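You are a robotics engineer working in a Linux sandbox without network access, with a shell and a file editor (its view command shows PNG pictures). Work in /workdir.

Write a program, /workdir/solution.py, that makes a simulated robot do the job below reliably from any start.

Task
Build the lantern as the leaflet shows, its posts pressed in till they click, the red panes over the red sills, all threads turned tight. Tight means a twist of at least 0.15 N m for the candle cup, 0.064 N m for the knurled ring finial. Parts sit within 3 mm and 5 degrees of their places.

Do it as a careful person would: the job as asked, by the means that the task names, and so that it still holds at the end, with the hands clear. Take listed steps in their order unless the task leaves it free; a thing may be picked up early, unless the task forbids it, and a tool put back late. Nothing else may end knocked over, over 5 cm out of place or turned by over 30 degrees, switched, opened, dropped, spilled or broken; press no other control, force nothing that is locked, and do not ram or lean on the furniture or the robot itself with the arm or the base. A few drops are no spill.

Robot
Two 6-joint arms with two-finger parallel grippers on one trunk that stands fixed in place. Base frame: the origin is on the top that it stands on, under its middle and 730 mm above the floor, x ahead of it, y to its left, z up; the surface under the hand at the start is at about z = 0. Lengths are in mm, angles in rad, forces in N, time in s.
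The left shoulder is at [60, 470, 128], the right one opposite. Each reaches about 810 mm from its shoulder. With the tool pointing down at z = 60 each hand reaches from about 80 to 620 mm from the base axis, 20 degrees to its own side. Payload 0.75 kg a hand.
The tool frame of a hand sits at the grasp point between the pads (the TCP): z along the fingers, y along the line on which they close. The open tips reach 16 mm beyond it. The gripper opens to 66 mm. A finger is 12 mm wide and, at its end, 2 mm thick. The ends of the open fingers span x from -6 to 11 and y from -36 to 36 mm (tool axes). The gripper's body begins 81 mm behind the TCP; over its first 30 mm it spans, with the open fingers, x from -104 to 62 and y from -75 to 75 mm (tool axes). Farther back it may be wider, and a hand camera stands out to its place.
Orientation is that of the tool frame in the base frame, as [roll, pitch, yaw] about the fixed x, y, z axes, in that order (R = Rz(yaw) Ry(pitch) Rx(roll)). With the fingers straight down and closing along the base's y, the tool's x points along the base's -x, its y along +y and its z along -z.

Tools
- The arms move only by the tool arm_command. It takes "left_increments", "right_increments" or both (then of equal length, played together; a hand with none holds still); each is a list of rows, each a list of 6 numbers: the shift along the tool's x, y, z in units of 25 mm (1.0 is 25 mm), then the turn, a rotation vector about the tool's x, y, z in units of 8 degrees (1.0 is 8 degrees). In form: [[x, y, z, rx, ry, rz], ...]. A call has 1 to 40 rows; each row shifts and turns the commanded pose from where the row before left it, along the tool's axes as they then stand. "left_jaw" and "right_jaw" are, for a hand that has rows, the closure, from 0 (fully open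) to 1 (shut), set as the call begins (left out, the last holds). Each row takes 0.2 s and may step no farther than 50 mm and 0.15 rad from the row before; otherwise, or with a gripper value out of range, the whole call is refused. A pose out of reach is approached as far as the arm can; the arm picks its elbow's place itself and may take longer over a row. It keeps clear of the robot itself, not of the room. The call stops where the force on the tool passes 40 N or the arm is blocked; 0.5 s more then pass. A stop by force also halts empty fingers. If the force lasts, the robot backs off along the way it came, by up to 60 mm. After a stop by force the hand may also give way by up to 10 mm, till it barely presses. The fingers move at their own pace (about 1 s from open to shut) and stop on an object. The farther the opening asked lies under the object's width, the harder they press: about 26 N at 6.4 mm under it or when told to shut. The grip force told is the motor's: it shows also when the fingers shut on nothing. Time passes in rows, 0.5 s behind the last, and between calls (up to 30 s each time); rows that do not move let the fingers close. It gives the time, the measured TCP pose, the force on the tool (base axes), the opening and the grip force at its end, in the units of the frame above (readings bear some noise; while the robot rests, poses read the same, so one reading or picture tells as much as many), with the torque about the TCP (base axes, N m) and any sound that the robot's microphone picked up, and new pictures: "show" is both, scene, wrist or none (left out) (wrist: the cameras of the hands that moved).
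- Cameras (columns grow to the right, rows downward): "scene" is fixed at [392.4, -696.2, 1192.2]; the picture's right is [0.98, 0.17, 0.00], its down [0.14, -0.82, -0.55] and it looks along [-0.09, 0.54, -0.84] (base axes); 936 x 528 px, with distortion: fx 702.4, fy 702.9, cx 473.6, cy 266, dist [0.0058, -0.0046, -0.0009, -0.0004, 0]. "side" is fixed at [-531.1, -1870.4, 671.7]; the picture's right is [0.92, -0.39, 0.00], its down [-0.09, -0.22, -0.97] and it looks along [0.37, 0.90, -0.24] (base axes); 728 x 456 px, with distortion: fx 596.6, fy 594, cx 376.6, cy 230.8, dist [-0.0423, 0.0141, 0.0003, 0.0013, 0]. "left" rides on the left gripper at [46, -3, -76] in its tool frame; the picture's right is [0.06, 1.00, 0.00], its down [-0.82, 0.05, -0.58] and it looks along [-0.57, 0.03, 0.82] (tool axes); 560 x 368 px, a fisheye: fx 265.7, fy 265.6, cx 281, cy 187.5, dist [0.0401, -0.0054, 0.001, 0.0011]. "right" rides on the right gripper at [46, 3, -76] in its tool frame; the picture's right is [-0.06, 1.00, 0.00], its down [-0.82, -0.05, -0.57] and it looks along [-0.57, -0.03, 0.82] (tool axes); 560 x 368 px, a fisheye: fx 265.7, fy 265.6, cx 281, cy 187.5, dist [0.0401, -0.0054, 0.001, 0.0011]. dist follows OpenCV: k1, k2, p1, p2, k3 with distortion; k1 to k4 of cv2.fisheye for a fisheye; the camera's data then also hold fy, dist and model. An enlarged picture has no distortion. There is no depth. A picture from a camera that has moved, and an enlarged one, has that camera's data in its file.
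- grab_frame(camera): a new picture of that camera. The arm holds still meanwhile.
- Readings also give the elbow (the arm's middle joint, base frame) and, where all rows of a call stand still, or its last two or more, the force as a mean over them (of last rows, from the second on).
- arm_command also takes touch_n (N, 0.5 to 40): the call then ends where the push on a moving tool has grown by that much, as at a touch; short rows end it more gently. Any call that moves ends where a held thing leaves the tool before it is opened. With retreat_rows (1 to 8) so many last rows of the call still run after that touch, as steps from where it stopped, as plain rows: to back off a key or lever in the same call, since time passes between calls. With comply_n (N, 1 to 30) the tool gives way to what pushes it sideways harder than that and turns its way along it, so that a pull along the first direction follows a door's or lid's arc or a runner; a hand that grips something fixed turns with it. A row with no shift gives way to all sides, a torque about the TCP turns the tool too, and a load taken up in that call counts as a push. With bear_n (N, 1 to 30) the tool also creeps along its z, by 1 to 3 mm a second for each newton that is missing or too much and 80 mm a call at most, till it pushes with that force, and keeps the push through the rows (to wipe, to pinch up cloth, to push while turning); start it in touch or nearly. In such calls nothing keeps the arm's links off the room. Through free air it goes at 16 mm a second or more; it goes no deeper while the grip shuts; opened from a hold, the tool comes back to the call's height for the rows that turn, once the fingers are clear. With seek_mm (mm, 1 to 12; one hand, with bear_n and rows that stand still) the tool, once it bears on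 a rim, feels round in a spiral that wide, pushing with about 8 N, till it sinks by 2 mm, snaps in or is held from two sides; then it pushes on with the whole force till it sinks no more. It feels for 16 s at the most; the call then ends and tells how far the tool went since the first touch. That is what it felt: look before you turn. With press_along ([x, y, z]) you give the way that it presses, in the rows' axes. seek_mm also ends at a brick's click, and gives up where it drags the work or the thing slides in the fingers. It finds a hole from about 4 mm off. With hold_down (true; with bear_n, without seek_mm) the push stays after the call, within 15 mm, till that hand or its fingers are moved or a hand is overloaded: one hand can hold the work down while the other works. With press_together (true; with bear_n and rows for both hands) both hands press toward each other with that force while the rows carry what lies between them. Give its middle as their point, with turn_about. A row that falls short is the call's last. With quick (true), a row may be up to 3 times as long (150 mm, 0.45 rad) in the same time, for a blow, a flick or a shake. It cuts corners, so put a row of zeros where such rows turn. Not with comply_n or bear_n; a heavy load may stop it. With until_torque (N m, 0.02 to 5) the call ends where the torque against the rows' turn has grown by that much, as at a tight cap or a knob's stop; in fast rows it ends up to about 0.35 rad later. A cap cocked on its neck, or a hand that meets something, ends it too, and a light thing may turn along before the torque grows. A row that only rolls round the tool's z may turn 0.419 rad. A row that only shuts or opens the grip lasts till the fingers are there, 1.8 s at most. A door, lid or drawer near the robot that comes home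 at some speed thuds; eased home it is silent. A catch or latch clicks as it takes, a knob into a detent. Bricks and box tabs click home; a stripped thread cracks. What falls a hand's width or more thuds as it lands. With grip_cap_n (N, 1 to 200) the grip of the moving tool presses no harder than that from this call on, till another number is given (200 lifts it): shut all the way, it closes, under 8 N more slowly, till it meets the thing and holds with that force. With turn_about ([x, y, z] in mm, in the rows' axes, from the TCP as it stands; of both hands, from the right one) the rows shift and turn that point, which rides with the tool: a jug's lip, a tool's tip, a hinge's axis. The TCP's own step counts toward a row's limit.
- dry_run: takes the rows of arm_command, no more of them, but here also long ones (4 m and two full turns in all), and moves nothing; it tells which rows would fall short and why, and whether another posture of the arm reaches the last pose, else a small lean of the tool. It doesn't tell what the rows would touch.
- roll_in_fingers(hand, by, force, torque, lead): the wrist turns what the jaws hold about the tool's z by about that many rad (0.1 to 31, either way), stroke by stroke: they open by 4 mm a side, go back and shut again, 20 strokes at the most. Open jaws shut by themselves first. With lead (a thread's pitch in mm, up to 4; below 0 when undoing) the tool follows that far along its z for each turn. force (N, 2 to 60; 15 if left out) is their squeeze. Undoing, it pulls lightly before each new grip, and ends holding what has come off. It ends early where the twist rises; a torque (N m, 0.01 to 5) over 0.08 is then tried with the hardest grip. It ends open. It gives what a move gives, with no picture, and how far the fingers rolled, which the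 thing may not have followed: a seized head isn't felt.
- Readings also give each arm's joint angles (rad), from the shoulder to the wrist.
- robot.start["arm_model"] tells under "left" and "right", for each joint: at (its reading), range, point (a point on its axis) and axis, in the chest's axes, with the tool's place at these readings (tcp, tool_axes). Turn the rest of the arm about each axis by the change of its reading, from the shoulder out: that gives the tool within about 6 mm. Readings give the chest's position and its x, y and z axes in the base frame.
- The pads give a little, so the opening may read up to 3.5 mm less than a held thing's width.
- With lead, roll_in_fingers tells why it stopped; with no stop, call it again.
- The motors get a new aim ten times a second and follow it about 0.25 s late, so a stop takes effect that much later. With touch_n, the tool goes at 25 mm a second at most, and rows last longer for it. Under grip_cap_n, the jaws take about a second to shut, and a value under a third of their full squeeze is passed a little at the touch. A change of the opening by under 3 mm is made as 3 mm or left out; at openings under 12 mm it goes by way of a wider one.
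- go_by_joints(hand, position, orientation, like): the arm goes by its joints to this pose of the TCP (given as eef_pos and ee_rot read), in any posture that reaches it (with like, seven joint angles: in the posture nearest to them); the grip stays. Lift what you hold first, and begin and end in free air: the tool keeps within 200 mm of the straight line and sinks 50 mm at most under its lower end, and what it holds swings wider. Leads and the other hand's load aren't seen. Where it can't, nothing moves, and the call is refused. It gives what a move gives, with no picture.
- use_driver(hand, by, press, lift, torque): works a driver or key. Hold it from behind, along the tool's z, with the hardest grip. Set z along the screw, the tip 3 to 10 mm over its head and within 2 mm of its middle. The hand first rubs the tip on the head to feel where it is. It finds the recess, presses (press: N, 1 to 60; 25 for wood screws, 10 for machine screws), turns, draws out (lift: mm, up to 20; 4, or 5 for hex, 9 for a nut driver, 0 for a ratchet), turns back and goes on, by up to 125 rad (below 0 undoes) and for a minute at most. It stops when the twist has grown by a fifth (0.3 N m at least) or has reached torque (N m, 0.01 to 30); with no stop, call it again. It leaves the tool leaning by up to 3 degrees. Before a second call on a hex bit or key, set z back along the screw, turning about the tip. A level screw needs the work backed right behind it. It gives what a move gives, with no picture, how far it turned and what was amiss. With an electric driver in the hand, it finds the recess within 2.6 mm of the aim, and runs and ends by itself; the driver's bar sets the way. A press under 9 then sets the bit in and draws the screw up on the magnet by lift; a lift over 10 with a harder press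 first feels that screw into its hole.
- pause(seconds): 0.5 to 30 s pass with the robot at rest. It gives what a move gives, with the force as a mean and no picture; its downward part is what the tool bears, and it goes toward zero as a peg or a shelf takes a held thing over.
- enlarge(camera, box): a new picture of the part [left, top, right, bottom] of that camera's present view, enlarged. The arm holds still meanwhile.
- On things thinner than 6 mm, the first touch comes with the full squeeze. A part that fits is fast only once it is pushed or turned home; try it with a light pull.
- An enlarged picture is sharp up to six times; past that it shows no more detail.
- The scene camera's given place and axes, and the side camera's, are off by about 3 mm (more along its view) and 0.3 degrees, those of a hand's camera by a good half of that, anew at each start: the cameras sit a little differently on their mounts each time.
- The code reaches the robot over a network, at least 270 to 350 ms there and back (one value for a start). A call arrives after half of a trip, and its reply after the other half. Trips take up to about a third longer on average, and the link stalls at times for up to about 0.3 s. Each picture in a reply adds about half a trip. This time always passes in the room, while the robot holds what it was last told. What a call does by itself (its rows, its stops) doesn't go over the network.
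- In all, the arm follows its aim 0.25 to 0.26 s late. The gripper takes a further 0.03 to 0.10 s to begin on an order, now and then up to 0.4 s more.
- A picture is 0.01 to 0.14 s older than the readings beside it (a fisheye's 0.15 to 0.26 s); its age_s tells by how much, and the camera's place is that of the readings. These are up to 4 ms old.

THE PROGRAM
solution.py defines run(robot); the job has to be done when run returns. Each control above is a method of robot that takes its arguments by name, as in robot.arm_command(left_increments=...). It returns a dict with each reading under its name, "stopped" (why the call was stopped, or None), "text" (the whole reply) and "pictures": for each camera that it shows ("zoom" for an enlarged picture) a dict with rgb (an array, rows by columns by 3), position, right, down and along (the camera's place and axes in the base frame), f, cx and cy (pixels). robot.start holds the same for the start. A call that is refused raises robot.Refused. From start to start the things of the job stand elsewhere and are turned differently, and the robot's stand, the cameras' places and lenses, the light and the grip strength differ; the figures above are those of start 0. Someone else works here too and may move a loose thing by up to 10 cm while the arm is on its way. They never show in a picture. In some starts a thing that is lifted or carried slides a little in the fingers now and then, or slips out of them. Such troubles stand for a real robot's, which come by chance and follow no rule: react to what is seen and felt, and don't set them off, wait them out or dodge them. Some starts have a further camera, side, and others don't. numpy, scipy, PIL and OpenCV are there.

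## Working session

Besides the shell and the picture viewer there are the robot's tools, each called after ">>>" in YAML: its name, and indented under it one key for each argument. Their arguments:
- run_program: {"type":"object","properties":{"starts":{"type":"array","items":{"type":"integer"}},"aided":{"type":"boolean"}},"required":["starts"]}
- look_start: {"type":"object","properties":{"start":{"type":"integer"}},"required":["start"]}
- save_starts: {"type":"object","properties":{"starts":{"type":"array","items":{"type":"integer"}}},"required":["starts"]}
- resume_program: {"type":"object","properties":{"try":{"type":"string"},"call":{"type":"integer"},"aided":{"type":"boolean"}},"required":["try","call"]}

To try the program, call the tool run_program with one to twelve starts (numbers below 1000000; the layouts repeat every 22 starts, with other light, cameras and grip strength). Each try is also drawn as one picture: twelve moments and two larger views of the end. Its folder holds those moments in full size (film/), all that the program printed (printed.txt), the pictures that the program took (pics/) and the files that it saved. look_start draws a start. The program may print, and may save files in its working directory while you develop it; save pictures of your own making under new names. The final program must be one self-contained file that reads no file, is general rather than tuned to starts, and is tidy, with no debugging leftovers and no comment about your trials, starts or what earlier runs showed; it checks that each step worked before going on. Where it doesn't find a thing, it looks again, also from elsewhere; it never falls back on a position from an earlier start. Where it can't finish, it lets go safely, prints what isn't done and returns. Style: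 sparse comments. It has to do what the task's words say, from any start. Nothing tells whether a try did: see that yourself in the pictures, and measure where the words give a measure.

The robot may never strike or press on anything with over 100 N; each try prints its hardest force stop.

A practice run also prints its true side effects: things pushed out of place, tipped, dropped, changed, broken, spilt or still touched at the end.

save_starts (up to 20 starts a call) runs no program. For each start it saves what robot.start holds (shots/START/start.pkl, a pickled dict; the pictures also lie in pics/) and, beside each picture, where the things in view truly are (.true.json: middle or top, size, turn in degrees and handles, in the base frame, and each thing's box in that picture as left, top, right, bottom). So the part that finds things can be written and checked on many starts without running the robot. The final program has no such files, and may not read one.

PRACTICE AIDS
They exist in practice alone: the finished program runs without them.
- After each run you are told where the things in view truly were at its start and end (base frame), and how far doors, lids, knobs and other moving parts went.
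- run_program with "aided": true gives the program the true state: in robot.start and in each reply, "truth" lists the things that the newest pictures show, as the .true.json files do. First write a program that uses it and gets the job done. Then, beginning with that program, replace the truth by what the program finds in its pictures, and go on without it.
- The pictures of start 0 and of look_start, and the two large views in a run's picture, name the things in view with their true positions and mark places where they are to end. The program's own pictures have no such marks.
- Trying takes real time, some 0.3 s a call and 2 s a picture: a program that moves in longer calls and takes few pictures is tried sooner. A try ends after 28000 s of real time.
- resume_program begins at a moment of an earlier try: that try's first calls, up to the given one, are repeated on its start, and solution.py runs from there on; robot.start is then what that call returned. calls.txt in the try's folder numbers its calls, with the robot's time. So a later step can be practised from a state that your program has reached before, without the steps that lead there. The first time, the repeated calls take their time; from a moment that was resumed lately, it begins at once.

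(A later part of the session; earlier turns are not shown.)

```bash
cd /workdir && cat src/d_parts.py src/e_arm.py
```

```text
# ---------------------------------------------------------------- the kit's parts (mm)

BOARD_TOP = 10.0
POST_CIRCLE, SOCKET_FLOOR, SOCKET_TOP, SILL_TOP, STUD_TOP = 68.0, 8.0, 21.0, 24.0, 16.4
SILL_CIRCLE = POST_CIRCLE * np.cos(30 * DEG)
POST_FOOT, POST_LENGTH, POST_SHOULDER = 10.0, 125.0, 116.0
PANE_HALF, PANE_HEIGHT = 29.0, 100.0
DOME_PLATE, DOME_NECK, DOME_STUD = 7.0, 85.0, 93.0
CUP_FOOT, RING_SEAT, DOME_SEAT = 8.8, 126.4, 128.2
POST_HOLES = [(x, y) for y in (165, 225, 285) for x in (-50, -115)]
PANE_SLOTS = [(x, y) for y in (-200, -290) for x in (60, -15, -90)]
POST_RACK, PANE_RACK = (-82.5, 225, 57.5, 85, 12), (-15, -245, 95, 85, 20)


def board_shape():
    s = Shape(0.95)
    s.prism(rectangle(165, 410, -BOARD_TOP), rectangle(165, 410), 0.5, 0, 0.2)
    s.loop(rectangle(161, 406))
    for x, y, dx, dy, h in (POST_RACK, PANE_RACK):
        s.prism(rectangle(dx, dy) + [x, y, 0], rectangle(dx, dy, h) + [x, y, 0], 1, 0.5, 0.3)
    return s.done(500)


def base_shape():
    s = Shape()
    s.prism(polygon(89.5, 6), polygon(89.5, 6, 4), 1, 0, 0.4)
    s.prism(polygon(83.2, 6, 4), polygon(83.2, 6, SOCKET_FLOOR), 0.4, 0, 0)
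    for k in range(6):
        at = polar(POST_CIRCLE, k * 60 * DEG)
        corners = [polygon(r, 6, z, 30 * DEG, at) for r in (13.36, 8.24) for z in (SOCKET_FLOOR, SOCKET_TOP)]
        s.loop(corners[1])
        s.loop(corners[3], 1.5)
        for j in range(6):
            s.solid(np.vstack([c[[j - 1, j]] for c in corners]))
            s.line(corners[0][j], corners[1][j], 0.4)
        T = pose(rz((k * 60 + 30) * DEG)) @ shift(EX * SILL_CIRCLE)
        s.prism(apply(T, rectangle(4.85, 22.4, SOCKET_FLOOR)), apply(T, rectangle(4.85, 22.4, SILL_TOP)), 1, 0, 0)
    s.wall([(3, SOCKET_FLOOR), (3, STUD_TOP - 1)])
    s.circle(2, STUD_TOP)
    return s.done(500)


def post_shape():
    s = Shape()
    s.prism(polygon(7.9, 6, 0, 30 * DEG), polygon(7.9, 6, 12, 30 * DEG), 0, 0.5, 0.5)
    s.wall([(10.5, 12), (10.5, 13.5)], 0)
    s.circle(10.5, 13.5, 1.5)
    s.wall([(4.6, 13.5), (4.6, 110)], 0)
    s.wall([(3, POST_SHOULDER), (3, 121)])
    s.wall([(3, 121), (0.8, POST_LENGTH)])
    for k in range(6):
        T = pose(rz((k * 60 + 30) * DEG))

        def pair(x, y, z):
            return [apply(T @ pose(rz(-side * 30 * DEG)), [x, side * y, z]) for side in (-1, 1)]
        low, high, top = pair(9.18, 1.56, 13.5), pair(9.18, 1.56, 109.6), pair(9.2, 2.95, POST_SHOULDER)
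        ridge, tip = apply(T, [[9.67, 0, 13.5], [9.67, 0, POST_SHOULDER]]), apply(T, [5.9, 0, POST_SHOULDER])
        s.solid(np.vstack([low, high, top, ridge, tip, pair(4.6, 1.56, 13.5), pair(4.6, 1.56, 109.6)]))
        s.line(*ridge, 0.5)
        for a, b, c in zip(low, high, top):
            s.line(a, b)
            s.line(b, c)
        s.loop([ridge[1], top[0], tip, top[1]], 1.5)
    return s.done()


def pane_shape():
    s = Shape(0.87)
    s.prism(rectangle(1, PANE_HALF), rectangle(1, PANE_HALF, PANE_HEIGHT), 1, 1, 1)
    return s.done()


def ring_shape():
    s = Shape()
    for k in range(6):
        at = polar(POST_CIRCLE, k * 60 * DEG)
        s.wall([(9.8, 0), (9.8, 9)], 0.5, at=at)
        s.circle(3.75, 9, 2, at)
        T = pose(rz((k * 60 + 30) * DEG))
        s.solid(apply(T, [[x, y * x * 0.577, z] for x in (53.25, 64.6) for y in (-1, 1) for z in (0, 9)]))
        for z, weight in ((9, 1), (0, 0.4)):
            arc = polar(9.8, (k * 60 + np.linspace(-85, 85, 14)) * DEG, z) + at
            for a, b in zip(arc[:-1], arc[1:]):
                s.line(a, b, weight)
            for x in (53.25, 64.6):
                s.line(apply(T, [x, -25, z]), apply(T, [x, 25, z]), weight)
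    return s.done()


def dome_shape():
    s = Shape()
    s.prism(polygon(74, 6, DOME_PLATE), polygon(74, 6, 9.6), 1, 0, 0.7)
    s.wall([(47, 9.6), (49.6, 20), (51, 29), (47.7, 38), (41.3, 48), (27.2, 58), (14.3, 65.5)], 0.6)
    s.wall([(11.9, 68), (11.9, DOME_NECK)])
    s.wall([(3, DOME_NECK), (3, DOME_STUD - 1)])
    for r, z, weight in ((47.3, 9.6, 0.4), (38.85, 50.4, 0.6), (14.3, 65.5, 0.6), (11.9, 68, 0.6),
                         (11.9, DOME_NECK, 1.5), (2, DOME_STUD, 1.5)):
        s.circle(r, z, weight)
    return s.done()


def cup_shape():
    s = Shape()
    for r, z, weight in ((22.5, 30, 1.5), (20.1, 30, 1.5), (21.55, 12, 0.7), (11, 0, 0.4)):
        s.circle(r, z, weight)
    s.wall([(21.55, 12), (21.55, 28)], 0.7, solid=False)
    s.wall([(11, 0), (11, 12)], 0.5)
    s.wall([(21.55, 12), (21.55, 14)], 0)
    corners = [polygon(r, 12, z) for r in (21.7, 20.7) for z in (12, 30)]
    for j in range(12):
        s.solid(np.vstack([c[[j - 1, j]] for c in corners]))
    return s.done()


def candle_shape(body=1.0):
    s = Shape()
    s.wall([(18, 2), (18, 44.5)], body)
    s.wall([(16, 0), (18, 2)], 0)
    s.wall([(18, 44.5), (16.5, 45.7)], 0)
    for r, z, weight in ((17.8, 45, 1), (18, 2, 0.5), (16, 0, 0.7)):
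        s.circle(r, z, weight * body)
    s.tube([EZ * 46.5, EZ * 52], 0.7, 1 - body)
    return s.done()


def finial_shape(loop_weight=1.0):
    s = Shape(0.9)
    s.wall([(12, 0), (12, 12.85)])
    s.wall([(12, 12.85), (4, 16)], 0)
    for r, z in ((12, 0), (12, 12.85), (4, 0)):
        s.circle(r, z)
    a = np.linspace(-60, 240, 25) * DEG
    loop = np.c_[11.75 * np.cos(a), 0 * a, 27.6 + 11.75 * np.sin(a)]
    s.tube(loop, 2.4, loop_weight)
    for ends in zip(loop[:-3:3], loop[3::3]):
        s.solid(np.vstack([p + 1.6 * np.r_[np.eye(3), -np.eye(3)] for p in ends]))
    return s.done()


BOARD, BASE, POST, PANE, RING = board_shape(), base_shape(), post_shape(), pane_shape(), ring_shape()
DOME, CUP, CANDLE, FINIAL = dome_shape(), cup_shape(), candle_shape(), finial_shape()
WICK, KNURL = candle_shape(0), finial_shape(0)


# ---------------------------------------------------------------- the arms

JAW, FINGER_TIP, PAD = 66.0, 16.0, np.array([2.5, 0, 11.0])
JOINT_LOW = np.array([-2.6, -0.9, 0.5, -2.3, 0.25, -2.9])
JOINT_HIGH = np.array([2.6, 1.33, 2.65, 2.3, 2.1, 2.9])
JOINT_PLAY = np.array([[0, 3], [-1, 13], [-3, 10], [0, 3], [0, 5], [0, 5]]) * 1e-3  # middle and half width
JOINT_JITTER = np.array([1.2, 2.5, 2.5, 2, 2.5, 3]) * 1e-3
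JOINT_GIVE = 1 / np.array([100, 265, 260, 40, 120, 20]) * 1e-3  # rad per N mm
SUBSETS = grid(*[(0, 1)] * 6)


def finger_shape(side):
    s = Shape()
    cuts = [[(x, side * (0.075 * (FINGER_TIP - z) + y), z) for x in xs for y in (0, thick)] for z, xs, thick in (
        (FINGER_TIP, (-3.5, 8.5), 2), (-30, (-17, 18), 17), (-40, (-20, 21), 20), (-45, (-22, 26), 20),
        (-53, (-24, 27.5), 20), (-62, (-22, 22), 20), (-82, (-18, 20), 20))]
    s.solid(np.vstack(cuts[:3]))
    s.solid(np.vstack(cuts[2:]))
    return s.done()


def blocks_shape(spacing, *blocks):
    s = Shape()
    for block in blocks:
        s.solid(grid(*block) if len(block) == 3 else block)
    return s.done(spacing)


FINGERS = finger_shape(1), finger_shape(-1)
PALM = blocks_shape(18, ((-27, 27), (-78, 78), (-110, -79)), ((27, 63), (-12, 12), (-96, -66)),
                    ((-105, -27), (-32, 32), (-136, -81)), ((-36, 30), (-36, 36), (-232, -110)))
FOREARM = blocks_shape(40, ((-30, 30), (-42, 42), (-25, 300)))
UPPER_ARM = blocks_shape(45, np.vstack([rectangle(28, 38, 60), grid((-84, 30), (-40, 40), (265, 330))]))
ARM_SHAPES = [UPPER_ARM, FOREARM, PALM, *FINGERS]


class Chain:
    """Kinematics of one arm: waist, shoulder, elbow and a wrist of three joints."""

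    def __init__(self, model, chest):
        self.shoulder, elbow, wrist = apply(chest, np.array(model['point'])[[1, 3, 5]])
        self.upper, self.fore = norm(elbow - self.shoulder), norm(wrist - elbow)
        self.hand = norm(apply(chest, model['tcp']) - wrist)

    def frames(self, q):
        waist = rz(q[..., 0])
        upper = pose(waist @ ry(q[..., 1]), self.shoulder)
        fore = upper @ pose(ry(q[..., 2]), EZ * self.upper)
        wrist = pose(rz(q[..., 3]) @ ry(q[..., 4]) @ rz(q[..., 5]), EZ * self.fore)
        return upper, fore, fore @ wrist @ shift(EZ * self.hand)

    def fk(self, q):
        return self.frames(q)[2]

    def ik(self, T):
        d = T[..., :3, 3] - self.hand * T[..., :3, 2] - self.shoulder
        a, b, c = self.upper, self.fore, norm(d)
        bend = np.arccos(np.clip((c * c - a * a - b * b) / (2 * a * b), -1, 1))
        lift = np.arccos(d[..., 2] / c) - np.arctan2(b * np.sin(bend), a + b * np.cos(bend))
        W = (rz(heading(d)) @ ry(lift + bend)).swapaxes(-1, -2) @ T[..., :3, :3]
        return np.stack([heading(d), lift, bend, heading(W[..., 2]), np.arccos(np.clip(W[..., 2, 2], -1, 1)),
                         np.arctan2(W[..., 2, 1], -W[..., 2, 0])], -1)


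def within_limits(q, slack=0.0):
    return ((q > JOINT_LOW - slack) & (q < JOINT_HIGH + slack)).all(-1)


class Arm:
    """One arm. It learns where it truly is from its camera, and how far its joints trail their aims."""

    ERRORS = np.array([0.03, 0.015, 0.015, 0.05, 0.02, 0.06, 7, 7, 1.5, 2, 2, 2, 0.004, 0.004, 0.004])

    def __init__(self, robot, name, heard):
        self.robot, self.name, start = robot, name, robot.start
        self.chain = Chain(start['arm_model'][name], pose(np.array(start['chest axes']).T, start['chest position']))
        self.foot, self.heard = shift(self.chain.shoulder * [1, 1, 0]), heard
        self.read(start)
        self.aim, self.play, self.play_doubt = self.q.copy(), JOINT_PLAY.copy(), np.eye(2) * np.full((6, 1, 1), 0.003 ** 2)
        self.lens = View(start['pictures'][name])
        self.mount = inv(self.chain.fk(self.q)) @ self.lens.T
        self.held, self.hold, self.first_hold, self.hold_doubt, self.least_opening = None, None, None, None, 0.0
        self.forget()

    def forget(self):
        self.errors, self.doubt, self.sightings, self.bias = np.zeros(15), np.diag(self.ERRORS ** 2), [], np.eye(4)

    def read(self, reply):
        self.reply = reply
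        self.heard.update((reply.get('heard') or '').replace(',', ' ').split())
        T = pose(Rotation.from_euler('xyz', reply[self.name + '_ee_rot']).as_matrix(), reply[self.name + '_eef_pos'])
        self.q, self.opening = self.chain.ik(T), reply[self.name + '_grip_width']

    def frames(self, q=None):
        q = self.q if q is None else q
        return [self.bias @ shift(self.errors[6:9]) @ T for T in self.chain.frames(q + self.errors[:6])]

    def tool(self, q=None):
        return self.frames(q)[2]

    def solve(self, T):
        return self.chain.ik(inv(self.bias @ shift(self.errors[6:9])) @ T) - self.errors[:6]

    def jacobian(self, point=PAD):
        return gap(self.tool() @ shift(point), self.tool(self.q + 1e-5 * np.eye(6)) @ shift(point)).T / 1e-5

    def parts(self, q=None, opening=None):
        upper, fore, tool = self.frames(q)
        half = EY * (self.opening if opening is None else opening) / 2
        return list(zip(ARM_SHAPES, (upper, fore, tool, tool @ shift(half), tool @ shift(-half))))

    def bulk(self, q=None):
        return self.parts(q) + ([(self.held.shape, self.tool(q) @ self.hold)] if self.held else [])

    def camera_on_tool(self):
        return pose(rot(self.errors[12:]), self.errors[9:12]) @ self.mount

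    def camera_tool(self, q, errors):
        """The tool's pose as it would follow from its camera's, for a set of errors."""
        T = shift(errors[..., 6:9]) @ self.chain.fk(q + errors[..., :6])
        return T @ pose(rot(errors[..., 12:]), errors[..., 9:12])

    def slopes(self, q):
        T = self.camera_tool(q, self.errors)
        nudged = self.camera_tool(q[..., None, :], self.errors + 1e-5 * np.eye(15))
        return T, gap(T[..., None, :, :], nudged).swapaxes(-1, -2) / 1e-5

    def spread(self):
        """How far the camera may be from where it is thought to be."""
        J = self.slopes(self.q)[1]
        return np.sqrt(np.diag(J @ self.doubt @ J.T) + np.repeat([1.2, 0.005], 3) ** 2)

    def learn(self, camera, info):
        """Takes in a measured pose of the camera."""
        cov = np.linalg.inv(info + np.diag(np.repeat([50, 0.3], 3) ** -2.0)) + np.diag(np.repeat([0.5, 0.002], 3) ** 2)
        alike = [s for s in self.sightings if np.abs(s[0] - self.q).max() < 0.08]
        self.sightings = [s for s in self.sightings if all(s is not a for a in alike[1:])]
        self.sightings.append((self.q, camera @ inv(self.mount), np.linalg.inv(cov)))
        q, seen, W = (np.array(v) for v in zip(*self.sightings))
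        for _ in range(4):
            T, J = self.slopes(q)
            e = gap(T, seen)
            trust = 1 / (1 + np.einsum('ni,nij,nj->n', e, W, e) / 30)
            JW = J.swapaxes(1, 2) @ W * trust[:, None, None]
            self.doubt = np.linalg.inv((JW @ J).sum(0) + np.diag(self.ERRORS ** -2))
            self.errors = self.errors + self.doubt @ ((JW @ e[..., None]).sum(0)[:, 0] - self.errors / self.ERRORS ** 2)
        self.bias = camera @ inv(self.camera_tool(self.q, self.errors) @ self.mount)

    def steps(self, path, pace):
        """A path of joint angles, from here on, cut into even steps of about pace millimetres."""
        path = np.vstack([self.q, path])
        fine = np.vstack([path[:1]] + [np.linspace(a, b, 9)[1:] for a, b in zip(path[:-1], path[1:])])
        T = self.chain.fk(fine)
        d = gap(T[:-1], T[1:])
        size = np.max([norm(d[:, :3]), 300 * norm(d[:, 3:]), 200 * np.abs(np.diff(fine, axis=0)).max(1)], 0)
        along = np.r_[0, np.cumsum(size + 1e-9)]
        at = np.linspace(0, along[-1], int(along[-1] / pace) + 2)
        return np.stack([np.interp(at, along, v) for v in fine.T], 1)

    def send(self, aims, jaw=None, **options):
        """Gives the arm a row of aims."""
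        aims = [*aims, aims[-1], aims[-1]]
        if jaw is not None:
            options[self.name + '_jaw'] = float(np.clip(1 - jaw / JAW, 0, 1))
        while aims:
            turn = self.chain.fk(np.array([self.aim, aims[0]]))
            d = gap(*turn)
            count = int(max(norm(d[:3]) / 45, norm(d[3:]) / 0.14)) + 1
            aims[:1] = np.linspace(self.aim, aims[0], count + 1)[1:]
            T = self.chain.fk(np.array([self.aim] + aims[:40]))
            D = inv(T[:-1]) @ T[1:]
            rows = np.c_[D[:, :3, 3] / 25, rotvec(D[:, :3, :3]) / (8 * DEG)]
            fits = (norm(rows[:, :3]) < 1.9) & (norm(rows[:, 3:]) * 8 * DEG < 0.145)
            count = len(rows) if fits.all() else int(np.argmin(fits))
            self.read(self.robot.arm_command(**{self.name + '_increments': rows[:count].tolist()}, **options))
            self.aim, aims = aims[count - 1], aims[count:]
            if self.reply['stopped']:
                self.aim = self.q.copy()
                raise Trouble('the %s arm was %s' % (self.name, self.reply['stopped']))
            if 'out of reach' in self.reply['text']:
                wish, self.aim = self.aim, np.clip(self.aim, *(self.q + self.lead(self.q, way) for way in (-1, 1)))
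                if np.abs(wish - self.aim).max() > 0.08:
                    raise Trouble('the %s arm fell short' % self.name)
            if self.held and self.opening < self.least_opening:
                raise Trouble('the %s slipped' % self.held.name)

    def lead(self, q, way):
        """How far each aim has to lie ahead of its joint to move it one way (1) or the other (-1)."""
        reach = norm((self.chain.fk(q)[..., :3, 3] - self.chain.shoulder)[..., :2])
        weight = np.multiply.outer(np.maximum(reach - 280, 0), [0, 4e-5, 0, 0, 0, 0])
        return self.play[:, 0] - weight + way * (self.play[:, 1] + weight)

    def learn_play(self, before, way):
        gone = self.q - before
        miss = self.aim - self.q - self.lead(self.q, way)
        stuck = way * gone < 0.001
        miss = np.clip(miss + 0.002 * way * stuck, -0.03, 0.03)
        drift = np.minimum(0.0004 + 0.02 * np.abs(gone).max(), 0.005)
        P = self.play_doubt + np.diag([drift, 0.25 * drift]) ** 2
        h = np.c_[np.ones(6), way] * ((np.abs(way) == 1) & (~stuck | (way * miss > 0)))[:, None]
        Ph = np.einsum('jab,jb->ja', P, h)
        gain = Ph / ((Ph * h).sum(1) + JOINT_JITTER ** 2)[:, None]
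        self.play = np.maximum(self.play + gain * miss[:, None], [-1, 0.001])
        self.play_doubt = P - gain[:, :, None] * Ph[:, None, :]

    def follow(self, path, pace=26, push=None, free=True, **options):
        """Moves along a path of joint angles, each aim led by its joint's play; push is a force to end with."""
        Q, before, ways = self.steps(path, pace), self.q, [np.zeros(6)]
        for step in np.diff(Q, axis=0):
            ways.append(np.clip(ways[-1] + step / 0.002, -1, 1))
        aims = Q + self.lead(Q, np.array(ways[1:2] + ways[1:]))
        if push is not None:
            load = JOINT_GIVE * (push @ self.jacobian()[:3])
            load += self.lead(Q[-1], np.clip(load / 0.004, -1, 1))
            aims = np.vstack([aims, np.linspace(aims[-1], Q[-1] + load, int(norm(push) / 3) + 2)[1:]])
        self.send(aims, **options)
        if free and push is None:
            self.learn_play(before, ways[-1])

    def nudge(self, change, learn=True):
        """Turns some joints a little, while the aims of the others rest within their play."""
        before, way = self.q, np.sign(change)
        taut = before + self.lead(before, 0.6 * way)
        self.send(np.linspace(taut, before + change + self.lead(before, way), int(np.abs(change).max() / 0.008) + 3))
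        if learn:
            self.learn_play(before, np.where(np.abs(self.q - before) > 0.005, np.sign(self.q - before), way))

    def settle(self, T, point=PAD, above=0.0, within=(0.7, 1.8, 0.7 * DEG), tries=7):
        """Creeps up on pose T, by as few joints as will do; within: across, in height, in angle at a point of the tool.

        With above, it stays that much higher, at a place from which the shoulder alone lowers it through T."""
        for attempt in range(tries):
            J, W = self.jacobian(point), np.diag(1 / np.repeat(within, (2, 1, 3)))
            e = gap(self.tool() @ shift(point), T @ shift(point))
            if above:
                W[:2, 2] = -J[:2, 1] / J[2, 1] / within[0]
                e = e + J[:, 1] / J[2, 1] * above
            A, e = W @ J * SUBSETS[:, None], W @ e
            changes = np.linalg.pinv(A) @ e * SUBSETS
            left = norm(np.einsum('sij,sj->si', A, changes) - e) ** 2 + 0.5 * ((A * JOINT_JITTER) ** 2).sum((1, 2))
            change = changes[left.argmin()]
            if np.abs(e).max() < 1 or not change.any():
                return
            self.nudge(change / max(np.abs(change).max() / 0.1, 1))

    def dip(self, depth):
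        """Lowers the tool by the shoulder alone, so that it keeps its place across."""
        self.nudge(np.eye(6)[1] * depth / -self.jacobian(self.hold[:3, 3])[2, 1], learn=False)

    def line(self, T):
        """Joint angles along the straight way to pose T."""
        here = self.tool()
        d = gap(here, T)
        count = int(max(norm(d[:3]) / 10, norm(d[3:]) / 0.05)) + 1
        Q = self.solve(moved(here, np.linspace(0, 1, count + 1)[1:, None] * d))
        if not within_limits(Q, 0.12).all() or np.abs(np.diff(np.vstack([self.q, Q]), axis=0)).max() > 0.6:
            raise Trouble('the %s arm cannot reach there' % self.name)
        return Q

    def slide(self, T, pace=12, **options):
        self.follow(self.line(T), pace, **options)

    def grip(self, opening, force=200):
        self.send([self.aim], jaw=opening, grip_cap_n=force)
```

```bash
cd /workdir && cat src/f_kinds.py src/g_bench.py
```

```text
# ---------------------------------------------------------------- how each kind of part is gripped

UNFIT = 100.0


class Kind:
    """A kind of part: the ways, (tilt, spin about its own axis), in which it may be laid down, and others in which it may lie.

    grips: (width, yaws, contacts, cost), where cost(lean, contact) rates a grip for placing; spin: how far it may roll."""

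    def __init__(self, shape, turns, safe, likely, *grips, spin=0.0):
        def ways(tilts, step):
            return [rz(yaw * DEG) @ rx(tilt * DEG) @ rz(roll * DEG) for tilt, roll in tilts
                    for yaw in range(0, 360 if tilt % 180 else 360 // turns, step)]

        self.spin = covariance(spin * np.eye(6)[5])
        self.shape, self.turns, self.grips = shape, pose(rz(around(turns))), []
        self.lies, self.rests = ways(safe, 45), ways(safe + likely, 15)
        for width, yaws, contacts, cost in grips:
            for yaw, lean in grid(yaws, range(-170, 181, 10)):
                for contact in contacts:
                    G = pose(down(yaw * DEG, lean * DEG), contact) @ shift(-PAD)
                    P, half = apply(inv(G), shape.points), EY * (width / 2 + 1)
                    room = PALM.distance(P, 9) - 6, FINGERS[0].distance(P - half, 9), FINGERS[1].distance(P + half, 9)
                    if np.min(room) > 0 and cost(lean, contact) < np.inf:
                        self.grips.append((G, width, cost(lean, contact)))


def prefer(value, best, low, high, rate):
    return rate * abs(value - best) if low <= value <= high else UNFIT


def on_axis(*heights):
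    return [(0, 0, z) for z in heights]


POSTS = Kind(POST, 6, [(0, 0), (90, 0)], [(80, 0), (100, 0)],
             (18.4, [30], on_axis(102, 80, 56, 32),
              lambda lean, at: prefer(lean, 20, 0, 60, 0.1) + prefer(at[2], 102, 50, 110, 0.05)), spin=0.3)
PANES = Kind(PANE, 2, [(90, 90)], [(40, 90), (52, 90), (65, 90), (78, 90)],
             (2, [90], [(0, y, z) for y in (-12, 0, 12) for z in (91, 50, 15)],
              lambda lean, at: prefer(lean, 10, -60, 60, 0.03) + prefer(at[2], 91, 80, 100, 0) + abs(at[1]) / 12),
             (58, [0], on_axis(50, 25), lambda lean, at: UNFIT),
             (58, [0], [(-6.5, 0, z) for z in (50, 25)], lambda lean, at: UNFIT if 70 <= lean <= 110 else np.inf))
CUPS = Kind(CUP, 24, [(0, 0), (48, 0)], [(180, 0)],
            (44.4, [0], on_axis(22), lambda lean, at: prefer(lean, 10, -40, 50, 0.05)))
CANDLES = Kind(CANDLE, 24, [(0, 0), (90, 0)], [(180, 0)],
               (36, [0], on_axis(32, 12), lambda lean, at: prefer(lean, 20, -60, 70, 0.04) + prefer(at[2], 32, 30, 40, 0)))
RINGS = Kind(RING, 6, [(0, 0)], [],
             (11.35, [0], [(0, side * SILL_CIRCLE, 6.5) for side in (1, -1)], lambda lean, at: prefer(lean, 10, -40, 50, 0.05)))
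DOMES = Kind(DOME, 6, [(0, 0)], [(8, 0)],
             (23.8, [0, 20, 40], on_axis(77), lambda lean, at: prefer(lean, 25, -30, 80, 0.04)))
FINIALS = Kind(FINIAL, 2, [(0, 0), (104, 0), (97, 35), (97, -35)], [(88, 90)],
               (24.2, range(0, 180, 15), on_axis(8), lambda lean, at: prefer(lean, 45, -30, 95, 0.03)),
               (28.4, [90], [(0, y, 28) for y in (-2, 2)], lambda lean, at: UNFIT), spin=0.3)


# ---------------------------------------------------------------- the bench: what stands where, and ways round it

FAR, UNSEEN_HEIGHT = 45.0, 135.0
ROOM = blocks_shape(500, ((-900, 900), (-900, 900), (-80, -BOARD_TOP)), ((400, 500), (-900, 900), (-20, 1000)),
                    ((315, 400), (-900, 310), (290, 400)), ((-900, 900), (580, 680), (-20, 1000)),
                    ((-900, -192), (536, 600), (332, 384)),
                    [(x, y, z) for x, z in ((176, -10), (325, 262), (380, 262), (380, -10)) for y in (-235, 235)])
MAST = blocks_shape(500, np.vstack([polygon(58, 8), polygon(58, 8, 110), polygon(40, 8, 700, at=(-60, 0, 0))]))
PEDESTAL = blocks_shape(500, np.vstack([polygon(108, 8, z) for z in (0, 20)]), ((-205, -70), (-50, 50), (0, 70)),
                        np.vstack([polygon(66, 8, z) for z in (0, 165)]))
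# Balls (x, y, z, r) on a hand and at its arm's foot, which the robot keeps apart by its own readings.
HAND_GUARD, FOOT_GUARD = (np.vstack([balls, np.multiply(balls, [1, -1, 1, 1])]) for balls in (
    [(0, 34, -30, 42), (-3, 34, -83, 58), (42, 13, -120, 46), (-84, 41, -123, 17)], [(36, 24, 54, 65), (-19, 31, 57, 72)]))
SIGHT = polar(1, -17 * DEG)[[1, 2, 0]]


class Thing:
    """firm: it may serve as a landmark; sunk: how deep it stands in a rack; last: where it was lost; home: where it was taken."""

    def __init__(self, name, shape, T=None, kind=None, firm=False, sunk=0.0):
        self.name, self.shape, self.T, self.kind, self.firm, self.sunk = name, shape, T, kind, firm, sunk
        self.placed, self.last, self.home = False, None, None

    def lose(self):
        self.T, self.last, self.firm = None, self.centre, False

    @property
    def figure(self):
        """Its shape without what depends on how far it has been screwed."""
        return KNURL if self.shape is FINIAL else self.shape

    @property
    def spin(self):
        """The covariance of a roll about its own axis that may have gone unseen."""
        return self.kind.spin * (self.kind is not POSTS or self.T[2, 2] < 0.9)

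    @property
    def centre(self):
        return apply(self.T, self.shape.middle)

    @property
    def corners(self):
        return apply(self.T, self.shape.corners)


def kit_at(T):
    """The board with the things that have set places on it."""
    things = [Thing('board', BOARD, T, firm=True), Thing('base', BASE, T @ pose(rz(30 * DEG)), firm=True)]
    things += [Thing('post', POST, T @ pose(rz(30 * DEG), (x, y, 0)), POSTS, True, POST_RACK[4]) for x, y in POST_HOLES]
    return things + [Thing('pane', PANE, T @ pose(ry(-1.5 * DEG), (x, y, 0)), PANES, False, PANE_RACK[4]) for x, y in PANE_SLOTS]


def models(things):
    return [(t.shape, t.T) for t in things]


def find_kit(view):
    """Where the board lies."""
    starts = shift(grid((300, 400), (-70, 40, 150), [BOARD_TOP]))
    fits = [Fit(view, models(kit_at(T)), T, (40, 40, 3, 0.004, 0.004, 0.12), effort=0) for T in starts]
    T = max(fits, key=lambda fit: fit.score).T
    return Fit(view, models(kit_at(T)), T, (6, 6, 5, 0.005, 0.005, 0.015)).T


def fit_widely(view, things, frame, sigma, wider, others, enough):
    """A fit within sigma or, if that is poor and this clearly better, one within a wider spread."""
    fit = Fit(view, things, frame, sigma, others)
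    if fit.count > 15 and fit.score < enough:
        wide = Fit(view, things, frame, wider, others)
        return wide if wide.proof > 0.35 and wide.score + wide.proof > fit.score + fit.proof + 0.12 else fit
    return fit


def strain(Q, slack=0.0):
    """How awkward each posture is; endless where it passes the joints' limits by more than slack."""
    room = np.minimum(Q - JOINT_LOW, JOINT_HIGH - Q)
    cost = 30 * (np.maximum(0.3 - room, 0) ** 2).sum(-1) + 0.6 * Q[..., 3] ** 2 + 0.3 * Q[..., 5] ** 2
    return np.where(room.min(-1) > -slack, cost, np.inf)


def cheapest(bounds, price, most=np.inf):
    """The lowest price and its index; prices are dear to work out, and none lies under its bound."""
    best = most, None
    for i in np.argsort(bounds):
        if bounds[i] >= best[0]:
            break
        cost = price(i)
        best = (cost, i) if cost < best[0] else best
    return best


def arc(a, b):
    return norm((b - a) * [400, 500, 350, 120, 200, 80])


class Bench:
    def __init__(self, robot):
        self.robot, self.things, self.heard = robot, [], set()
        self.arms = [Arm(robot, name, self.heard) for name in ('left', 'right')]
        self.random = np.random.default_rng(0)

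    def other(self, arm):
        return self.arms[arm is self.arms[0]]

    def free_arm(self, at):
        """The arm to look at a place with."""
        arm = self.arms[int(at[1] < 0)]
        return self.other(arm) if arm.held else arm

    def standing(self, but=()):
        """All things whose place is known; those in a hand go with it."""
        for arm in self.arms:
            if arm.held:
                arm.held.T = arm.tool() @ arm.hold
        return [t for t in self.things if t.T is not None and t not in but]

    # ------------------------------------------------------------ looking

    def picture(self, arm, points=None):
        """A picture from a hand, enlarged round some points if they are given."""
        arm.lens.T = arm.tool() @ arm.camera_on_tool()
        if points is None:
            view = View(self.robot.grab_frame(camera=arm.name)['pictures'][arm.name])
        else:
            view = View(self.robot.enlarge(camera=arm.name, box=arm.lens.box(points))['pictures']['zoom'])
        view.T, view.arm = arm.lens.T, arm
        view.blockers = [(s, inv(view.T) @ T, 1.5) for s, T in arm.parts()[3:] + self.other(arm).parts()]
        return view

    def look(self, arm, points=None, marks=None):
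        """A picture whose camera has been placed by the things that stand firm in it."""
        view = self.picture(arm, points)
        marks = marks or [t for t in self.standing() if t.firm]
        frame, spread, others = shift(arm.tool()[:3, 3]), 1.5 * arm.spread(), models(self.standing(marks))
        fit = fit_widely(view, models(marks), frame, spread, 2 * spread, others, 0.6 if points is None else 0.75)
        view.placed = fit.sound and fit.count > 40
        view.cov = carry(fit.cov if view.placed else spread, frame, np.eye(4))
        if view.placed:
            view.T = inv(fit.M) @ view.T
            arm.learn(view.T, fit.info)
        return view

    def vantage(self, arm, points, distance=220, rise=60 * DEG, company=None, shun=(), doubt=np.eye(3)):
        """Takes a hand's camera to where it sees these points well, if it is not at such a place already.

        It avoids looking from the side of the places in shun, or along a direction in which doubt passes 1."""
        centre = points.mean(0)
        yaw, lean, far = grid(np.arange(-90, 91, 15) * DEG, np.arange(-60, 91, 15) * DEG, (0.85, 1, 1.25, 1.6)).T
        T = pose(down(yaw + heading(centre - arm.chain.shoulder), lean), centre)
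        Q = np.vstack([arm.q, arm.solve(T @ shift(-arm.mount[:3, 3] - distance * far[:, None] * SIGHT))])
        eyes = apply(arm.tool(Q), arm.mount[:3, 3])
        sight = unit(centre - eyes)
        bounds = strain(Q) + 3 * np.abs(np.log(norm(centre - eyes) / distance)) + arc(arm.q, Q) / 400
        bounds += 10 * (np.arcsin(-sight[:, 2]) - rise) ** 2
        bounds += sum(8 * np.maximum(np.abs(sight @ unit(centre - eye)) - 0.6, 0) for eye in shun)
        bounds -= 3 * np.log(np.minimum((sight @ np.linalg.inv(doubt) * sight).sum(1), 1))
        if any(t.T is None for t in self.things):
            bounds[arm.tool(Q)[:, 2, 3] < UNSEEN_HEIGHT] = np.inf
        bounds[0] += -1 if sight[0] @ arm.tool()[:3, :3] @ SIGHT > np.cos(13 * DEG) else np.inf
        screens = self.other(arm).parts() + models(t for t in self.standing() if norm(t.centre - centre) > 1)

        def price(i):
            if self.clearance(arm, Q[i], company=company).min() < (16 if i == 0 else 22):
                return np.inf
            hidden = [s.hides(apply(inv(U), eyes[i]), apply(inv(U), points), -1) for s, U in screens]
            return bounds[i] - 5 * np.log(1 - 0.98 * np.any(hidden, 0).mean())

        best = cheapest(bounds, price)[1]
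        if best is None:
            raise Trouble('no place to look from')
        if best:
            self.travel(arm, Q[best], jaw=None if arm.held else JAW)

    # ------------------------------------------------------------ keeping clear

    def clearance(self, arm, Q, opening=None, but=(), company=None, laden=True):
        """The room round the arm at each set of joint angles; company stands in for the other arm."""
        Q, other = np.reshape(Q, (-1, 6)), self.other(arm)
        parts = arm.parts(Q, opening) + ([(arm.held.shape, arm.tool(Q) @ arm.hold)] if arm.held and laden else [])
        P = np.concatenate([apply(T, shape.points) for shape, T in parts], 1)
        berth = np.repeat([12, 10, 5, 0, 0, 0][:len(parts)], [len(shape.points) for shape, T in parts])
        hand = berth < 10
        least = UPPER_ARM.distance(apply(inv(parts[0][1]), P[:, hand]).reshape(-1, 3), FAR).reshape(len(Q), -1).min(1)
        apart = norm(apply(inv(arm.foot) @ arm.chain.fk(Q), HAND_GUARD[:, :3])[:, :, None] - FOOT_GUARD[:, :3])
        least = np.minimum(least, 0.7 * (apart - HAND_GUARD[:, 3:] - FOOT_GUARD[:, 3]).min((1, 2)))
        obstacles = models(self.standing([*but, arm.held, other.held])) + [(ROOM, self.things[0].T), (MAST, np.eye(4))]
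        obstacles += [(PEDESTAL, a.foot) for a in self.arms]
        for shape, T in obstacles + (other.bulk() if company is None else company):
            near = norm(P - apply(T, shape.middle)) < norm(shape.high - shape.middle) + FAR
            near &= hand | (shape is not PEDESTAL)
            if near.any():
                d = np.full(near.shape, 2 * FAR)
                d[near] = shape.distance(apply(inv(T), P[near]), FAR + 12)
                least = np.minimum(least, (d - berth).min(1))
        return np.minimum(least, FAR)

    def route(self, arm, goal, opening=None, margin=20):
        """A path of joint angles from here to the goal that keeps clear of everything, or None."""
        ends = np.array([arm.q, goal])
        openings = {arm.opening, arm.opening if opening is None else opening}

        def room(Q):
            return np.min([self.clearance(arm, Q, o) for o in openings], 0)

        tips, tight = arm.tool(ends)[:, :3, 3], room(ends)

        def free(a, b):
            Q = np.linspace(a, b, int(arc(a, b) / 16) + 2)
            for part in (Q[2::5], Q):
                needed = (tight - 1.5 + 0.15 * norm(arm.tool(part)[:, None, :3, 3] - tips)).min(1)
                if len(part) and (room(part) < np.minimum(margin, needed)).any():
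                    return False
            return True

        if free(*ends):
            return [goal]
        trees = [[[ends[0]]], [[ends[1]]]]
        for attempt in range(160):
            tree, rest = trees[attempt % 2], trees[1 - attempt % 2]
            branch = tree[self.random.integers(len(tree))] if attempt > 20 else tree[0]
            wide = min(1.0, attempt // 2 / 20)
            rise = shift(EZ * self.random.uniform(40, 110)) @ arm.tool(branch[-1])
            via = arm.solve(rise) + wide * self.random.normal(size=6) * [0.25, 0.15, 0.25, 0.2, 0.3, 0.4]
            via = np.clip(via, JOINT_LOW, JOINT_HIGH)
            if free(branch[-1], via):
                tree.append(branch + [via])
                for other in sorted(rest, key=lambda b: arc(b[-1], via))[:3]:
                    if free(via, other[-1]):
                        path = tree[-1] + other[::-1]
                        return (path[::-1] if attempt % 2 else path)[1:]

    def travel(self, arm, goal, jaw=None, insist=True):
        """Takes an arm through free air to these joint angles; the other one makes way if it has to."""
        other = self.other(arm)
        arm.bias = np.eye(4)
        path = self.route(arm, goal, jaw)
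        if path is None and insist:
            self.park(other)
            path = self.route(arm, goal, jaw)
        path = path or self.route(arm, goal, jaw, 8)
        if path is None:
            raise Trouble('no clear way for the %s arm' % arm.name)
        arm.follow(path, jaw=jaw)

    def park(self, arm):
        at = np.array([350, np.sign(arm.chain.shoulder[1]) * 340, 270])
        goal = arm.solve(pose(down(heading(at - arm.chain.shoulder), 15 * DEG), at))
        if arc(arm.q, goal) > 40:
            self.travel(arm, goal, insist=False)

    def make_way(self, arm, Q):
        """Parks the other arm if it is where this one is going to be."""
        other = self.other(arm)
        if self.clearance(other, other.q, company=[p for q in Q for p in arm.bulk(q)]).min() < 16:
            self.park(other)
```

```bash
cd /workdir && cat src/h_find.py
```

```text
# ---------------------------------------------------------------- finding loose parts

CELL = 90.0
CELLS = grid(np.arange(30, 650, CELL), np.arange(-585, 650, CELL), [18])
LOOKOUTS = np.array([(440, 420, 0), (250, 440, 0), (170, 290, 0), (200, 70, 0), (170, -120, 0), (190, -350, 0),
                     (420, -330, 0), (400, -60, 0), (400, 140, 0), (420, 560, 0), (300, -520, 0), (60, 100, 0)], float)


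def slide_scores(view, shape, T, slides, spread):
    """How well a shape's outline fits, in its poorer directions above all, at each of many shifts."""
    size = norm(shape.high - shape.low) * view.scale(T[:3, 3])
    P, D, weight = outline(view, shape, T, (), max(3, size / 16), bare=True)
    uv, _, normal = normals(view, P, D)
    slant = heading(normal)
    slopes = np.array([view.project(P + e) - view.project(P - e) for e in (EX, EY)], np.float32) / 2
    u, v = np.moveaxis((uv + 0.5).astype(np.float32) + np.tensordot(slides[:, :2].astype(np.float32), slopes, 1), -1, 0)
    u, v = np.clip(u, 0, view.size[0] - 1).astype(int), np.clip(v, 0, view.size[1] - 1).astype(int)
    met = edge_maps(view, spread)[np.round(slant * 8 / np.pi).astype(int) % 8, v, u] / 100
    sectors = weight[:, None] * np.cos(slant[:, None] - around(4) / 2) ** 8
    return np.sqrt(np.maximum(met @ (sectors / (sectors.sum(0) + 1)), 0)).mean(1) ** 2


class Finder(Bench):
    def ground(self, p):
        """The height of what a thing at p would lie on."""
        at, tiers = apply(inv(self.things[0].T), p)[..., :2], ((0, 0, *BOARD.high[:2], BOARD_TOP), POST_RACK, PANE_RACK)
        return sum(height * (np.abs(at - [x, y]) < [dx, dy]).all(-1) for x, y, dx, dy, height in tiers)

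    def screens(self, but=()):
        """All known solids that may stand between a camera and the table."""
        fixed = [(ROOM, self.things[0].T), (MAST, np.eye(4))] + [(PEDESTAL, a.foot) for a in self.arms]
        return models(self.standing(but)) + fixed

    def in_sight(self, view, P, but=()):
        eye = view.T[:3, 3]
        seen = view.inside(view.project(P), 6) & (unit(P - eye) @ view.T[:3, 2] > 0.4) & (norm(P - eye) < 560)
        for shape, T in self.screens(but) + [(s, view.T @ U) for s, U, _ in view.blockers]:
            if seen.any():
                seen[seen] = ~shape.hides(apply(inv(T), eye), apply(inv(T), P[seen]), 0)
        return seen

    def lying_way(self, thing, R, at, ground):
        """The pose in which a thing rests, turned by R, with its middle over a point."""
        return pose(R, np.r_[(at - R @ thing.shape.middle)[:2], ground - (thing.shape.corners @ R[2]).min()])

    def guesses(self, view, thing, places=CELLS, width=CELL):
        """Fits of a thing in a picture, within squares round some places; the best first."""
        shape, found = thing.shape, []
        size = norm(shape.high - shape.low)
        for at in places:
            step = max(size / 40, 2.2 / view.scale(at))
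            slides = grid(*[np.arange(-width / 2, width / 2, step)] * 2, [0])
            slides = slides[self.in_sight(view, at + slides, [thing])]
            spread = next((s for s in (2.5, 4, 6) if step * view.scale(at) < s), 10)
            for ground in np.unique(self.ground(at + slides)):
                some = slides[self.ground(at + slides) == ground]
                for R in thing.kind.rests:
                    T = self.lying_way(thing, R, at, ground)
                    scores = slide_scores(view, shape, T, some, spread)
                    found.append((scores.max(), shift(some[scores.argmax()]) @ T))
        fits, others = [], self.screens([thing])
        for _, T in sorted(found, key=lambda f: -f[0])[:60]:
            frame, cov = T @ shift(shape.middle), covariance((3, 3, 3, 0.1, 0.1, 0.12)) + thing.kind.spin
            if len(fits) < 12 and sum(norm(f.frame[:3, 3] - frame[:3, 3]) < size / 2 for f in fits) < 4:
                fits.append(Fit(view, [(shape, T)], frame, cov, others, effort=0))
        return sorted((f for f in fits if f.count > 15), key=lambda f: -f.proof)

    def closer(self, arm, thing, T):
        """The best fit of a thing near pose T in an enlarged picture."""
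        at = apply(T, thing.shape.middle)
        view = self.picture(arm, at + np.vstack([1.3 * (apply(T, thing.shape.corners) - at), polygon(40, 8)]))
        return next(iter(self.guesses(view, thing, [at], 30)), None)

    def taken(self, at):
        return any(t.kind and norm(t.centre - at) < 25 for t in self.standing())

    def hunches(self, arm, view, thing):
        """Likely finds of a thing in a hand's picture that also stand up in enlarged ones."""
        tried, found = [], []
        for guess in self.guesses(view, thing):
            at = apply(guess.T, thing.shape.middle)
            if guess.proof > 0.33 and len(tried) < 2 and all(norm(at - p) > 20 for p in tried) and not self.taken(at):
                tried.append(at)
                fit = self.closer(arm, thing, guess.T)
                if fit and fit.proof > 0.4:
                    found.append((thing, fit))
        return found

    def confirm(self, arm, thing, hunch):
        """Accepts a find if it is borne out from another side."""
        corners = apply(hunch.T, thing.shape.corners)
        if self.taken(corners.mean(0)):
            return
        self.vantage(arm, corners, 240, 55 * DEG, shun=[hunch.view.T[:3, 3]])
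        self.look(arm)
        fit = self.closer(arm, thing, hunch.T)
        if fit and fit.proof > max(0.4, 0.94 - hunch.proof):
            thing.T, thing.sunk = fit.T, 0.0

    def search(self, things, near=None):
        """Looks over the table from one place after another till these things are found."""
        lookouts = LOOKOUTS if near is None else np.vstack([near * [1, 1, 0], LOOKOUTS[np.argsort(norm(LOOKOUTS - near))]])
        for rise in (75 * DEG, 50 * DEG):
            for at in lookouts:
                missing = [thing for thing in things if thing.T is None]
                if not missing:
                    return
                arm = self.free_arm(at)
                with suppress(Trouble):
                    self.vantage(arm, polygon(60, 8, 20, at=at), 290, rise)
                    view = self.look(arm)
                    hunches = [hunch for thing in missing for hunch in self.hunches(arm, view, thing)]
                    for thing, hunch in sorted(hunches, key=lambda h: -h[1].proof):
                        if thing.T is None:
                            self.confirm(arm, thing, hunch)
```

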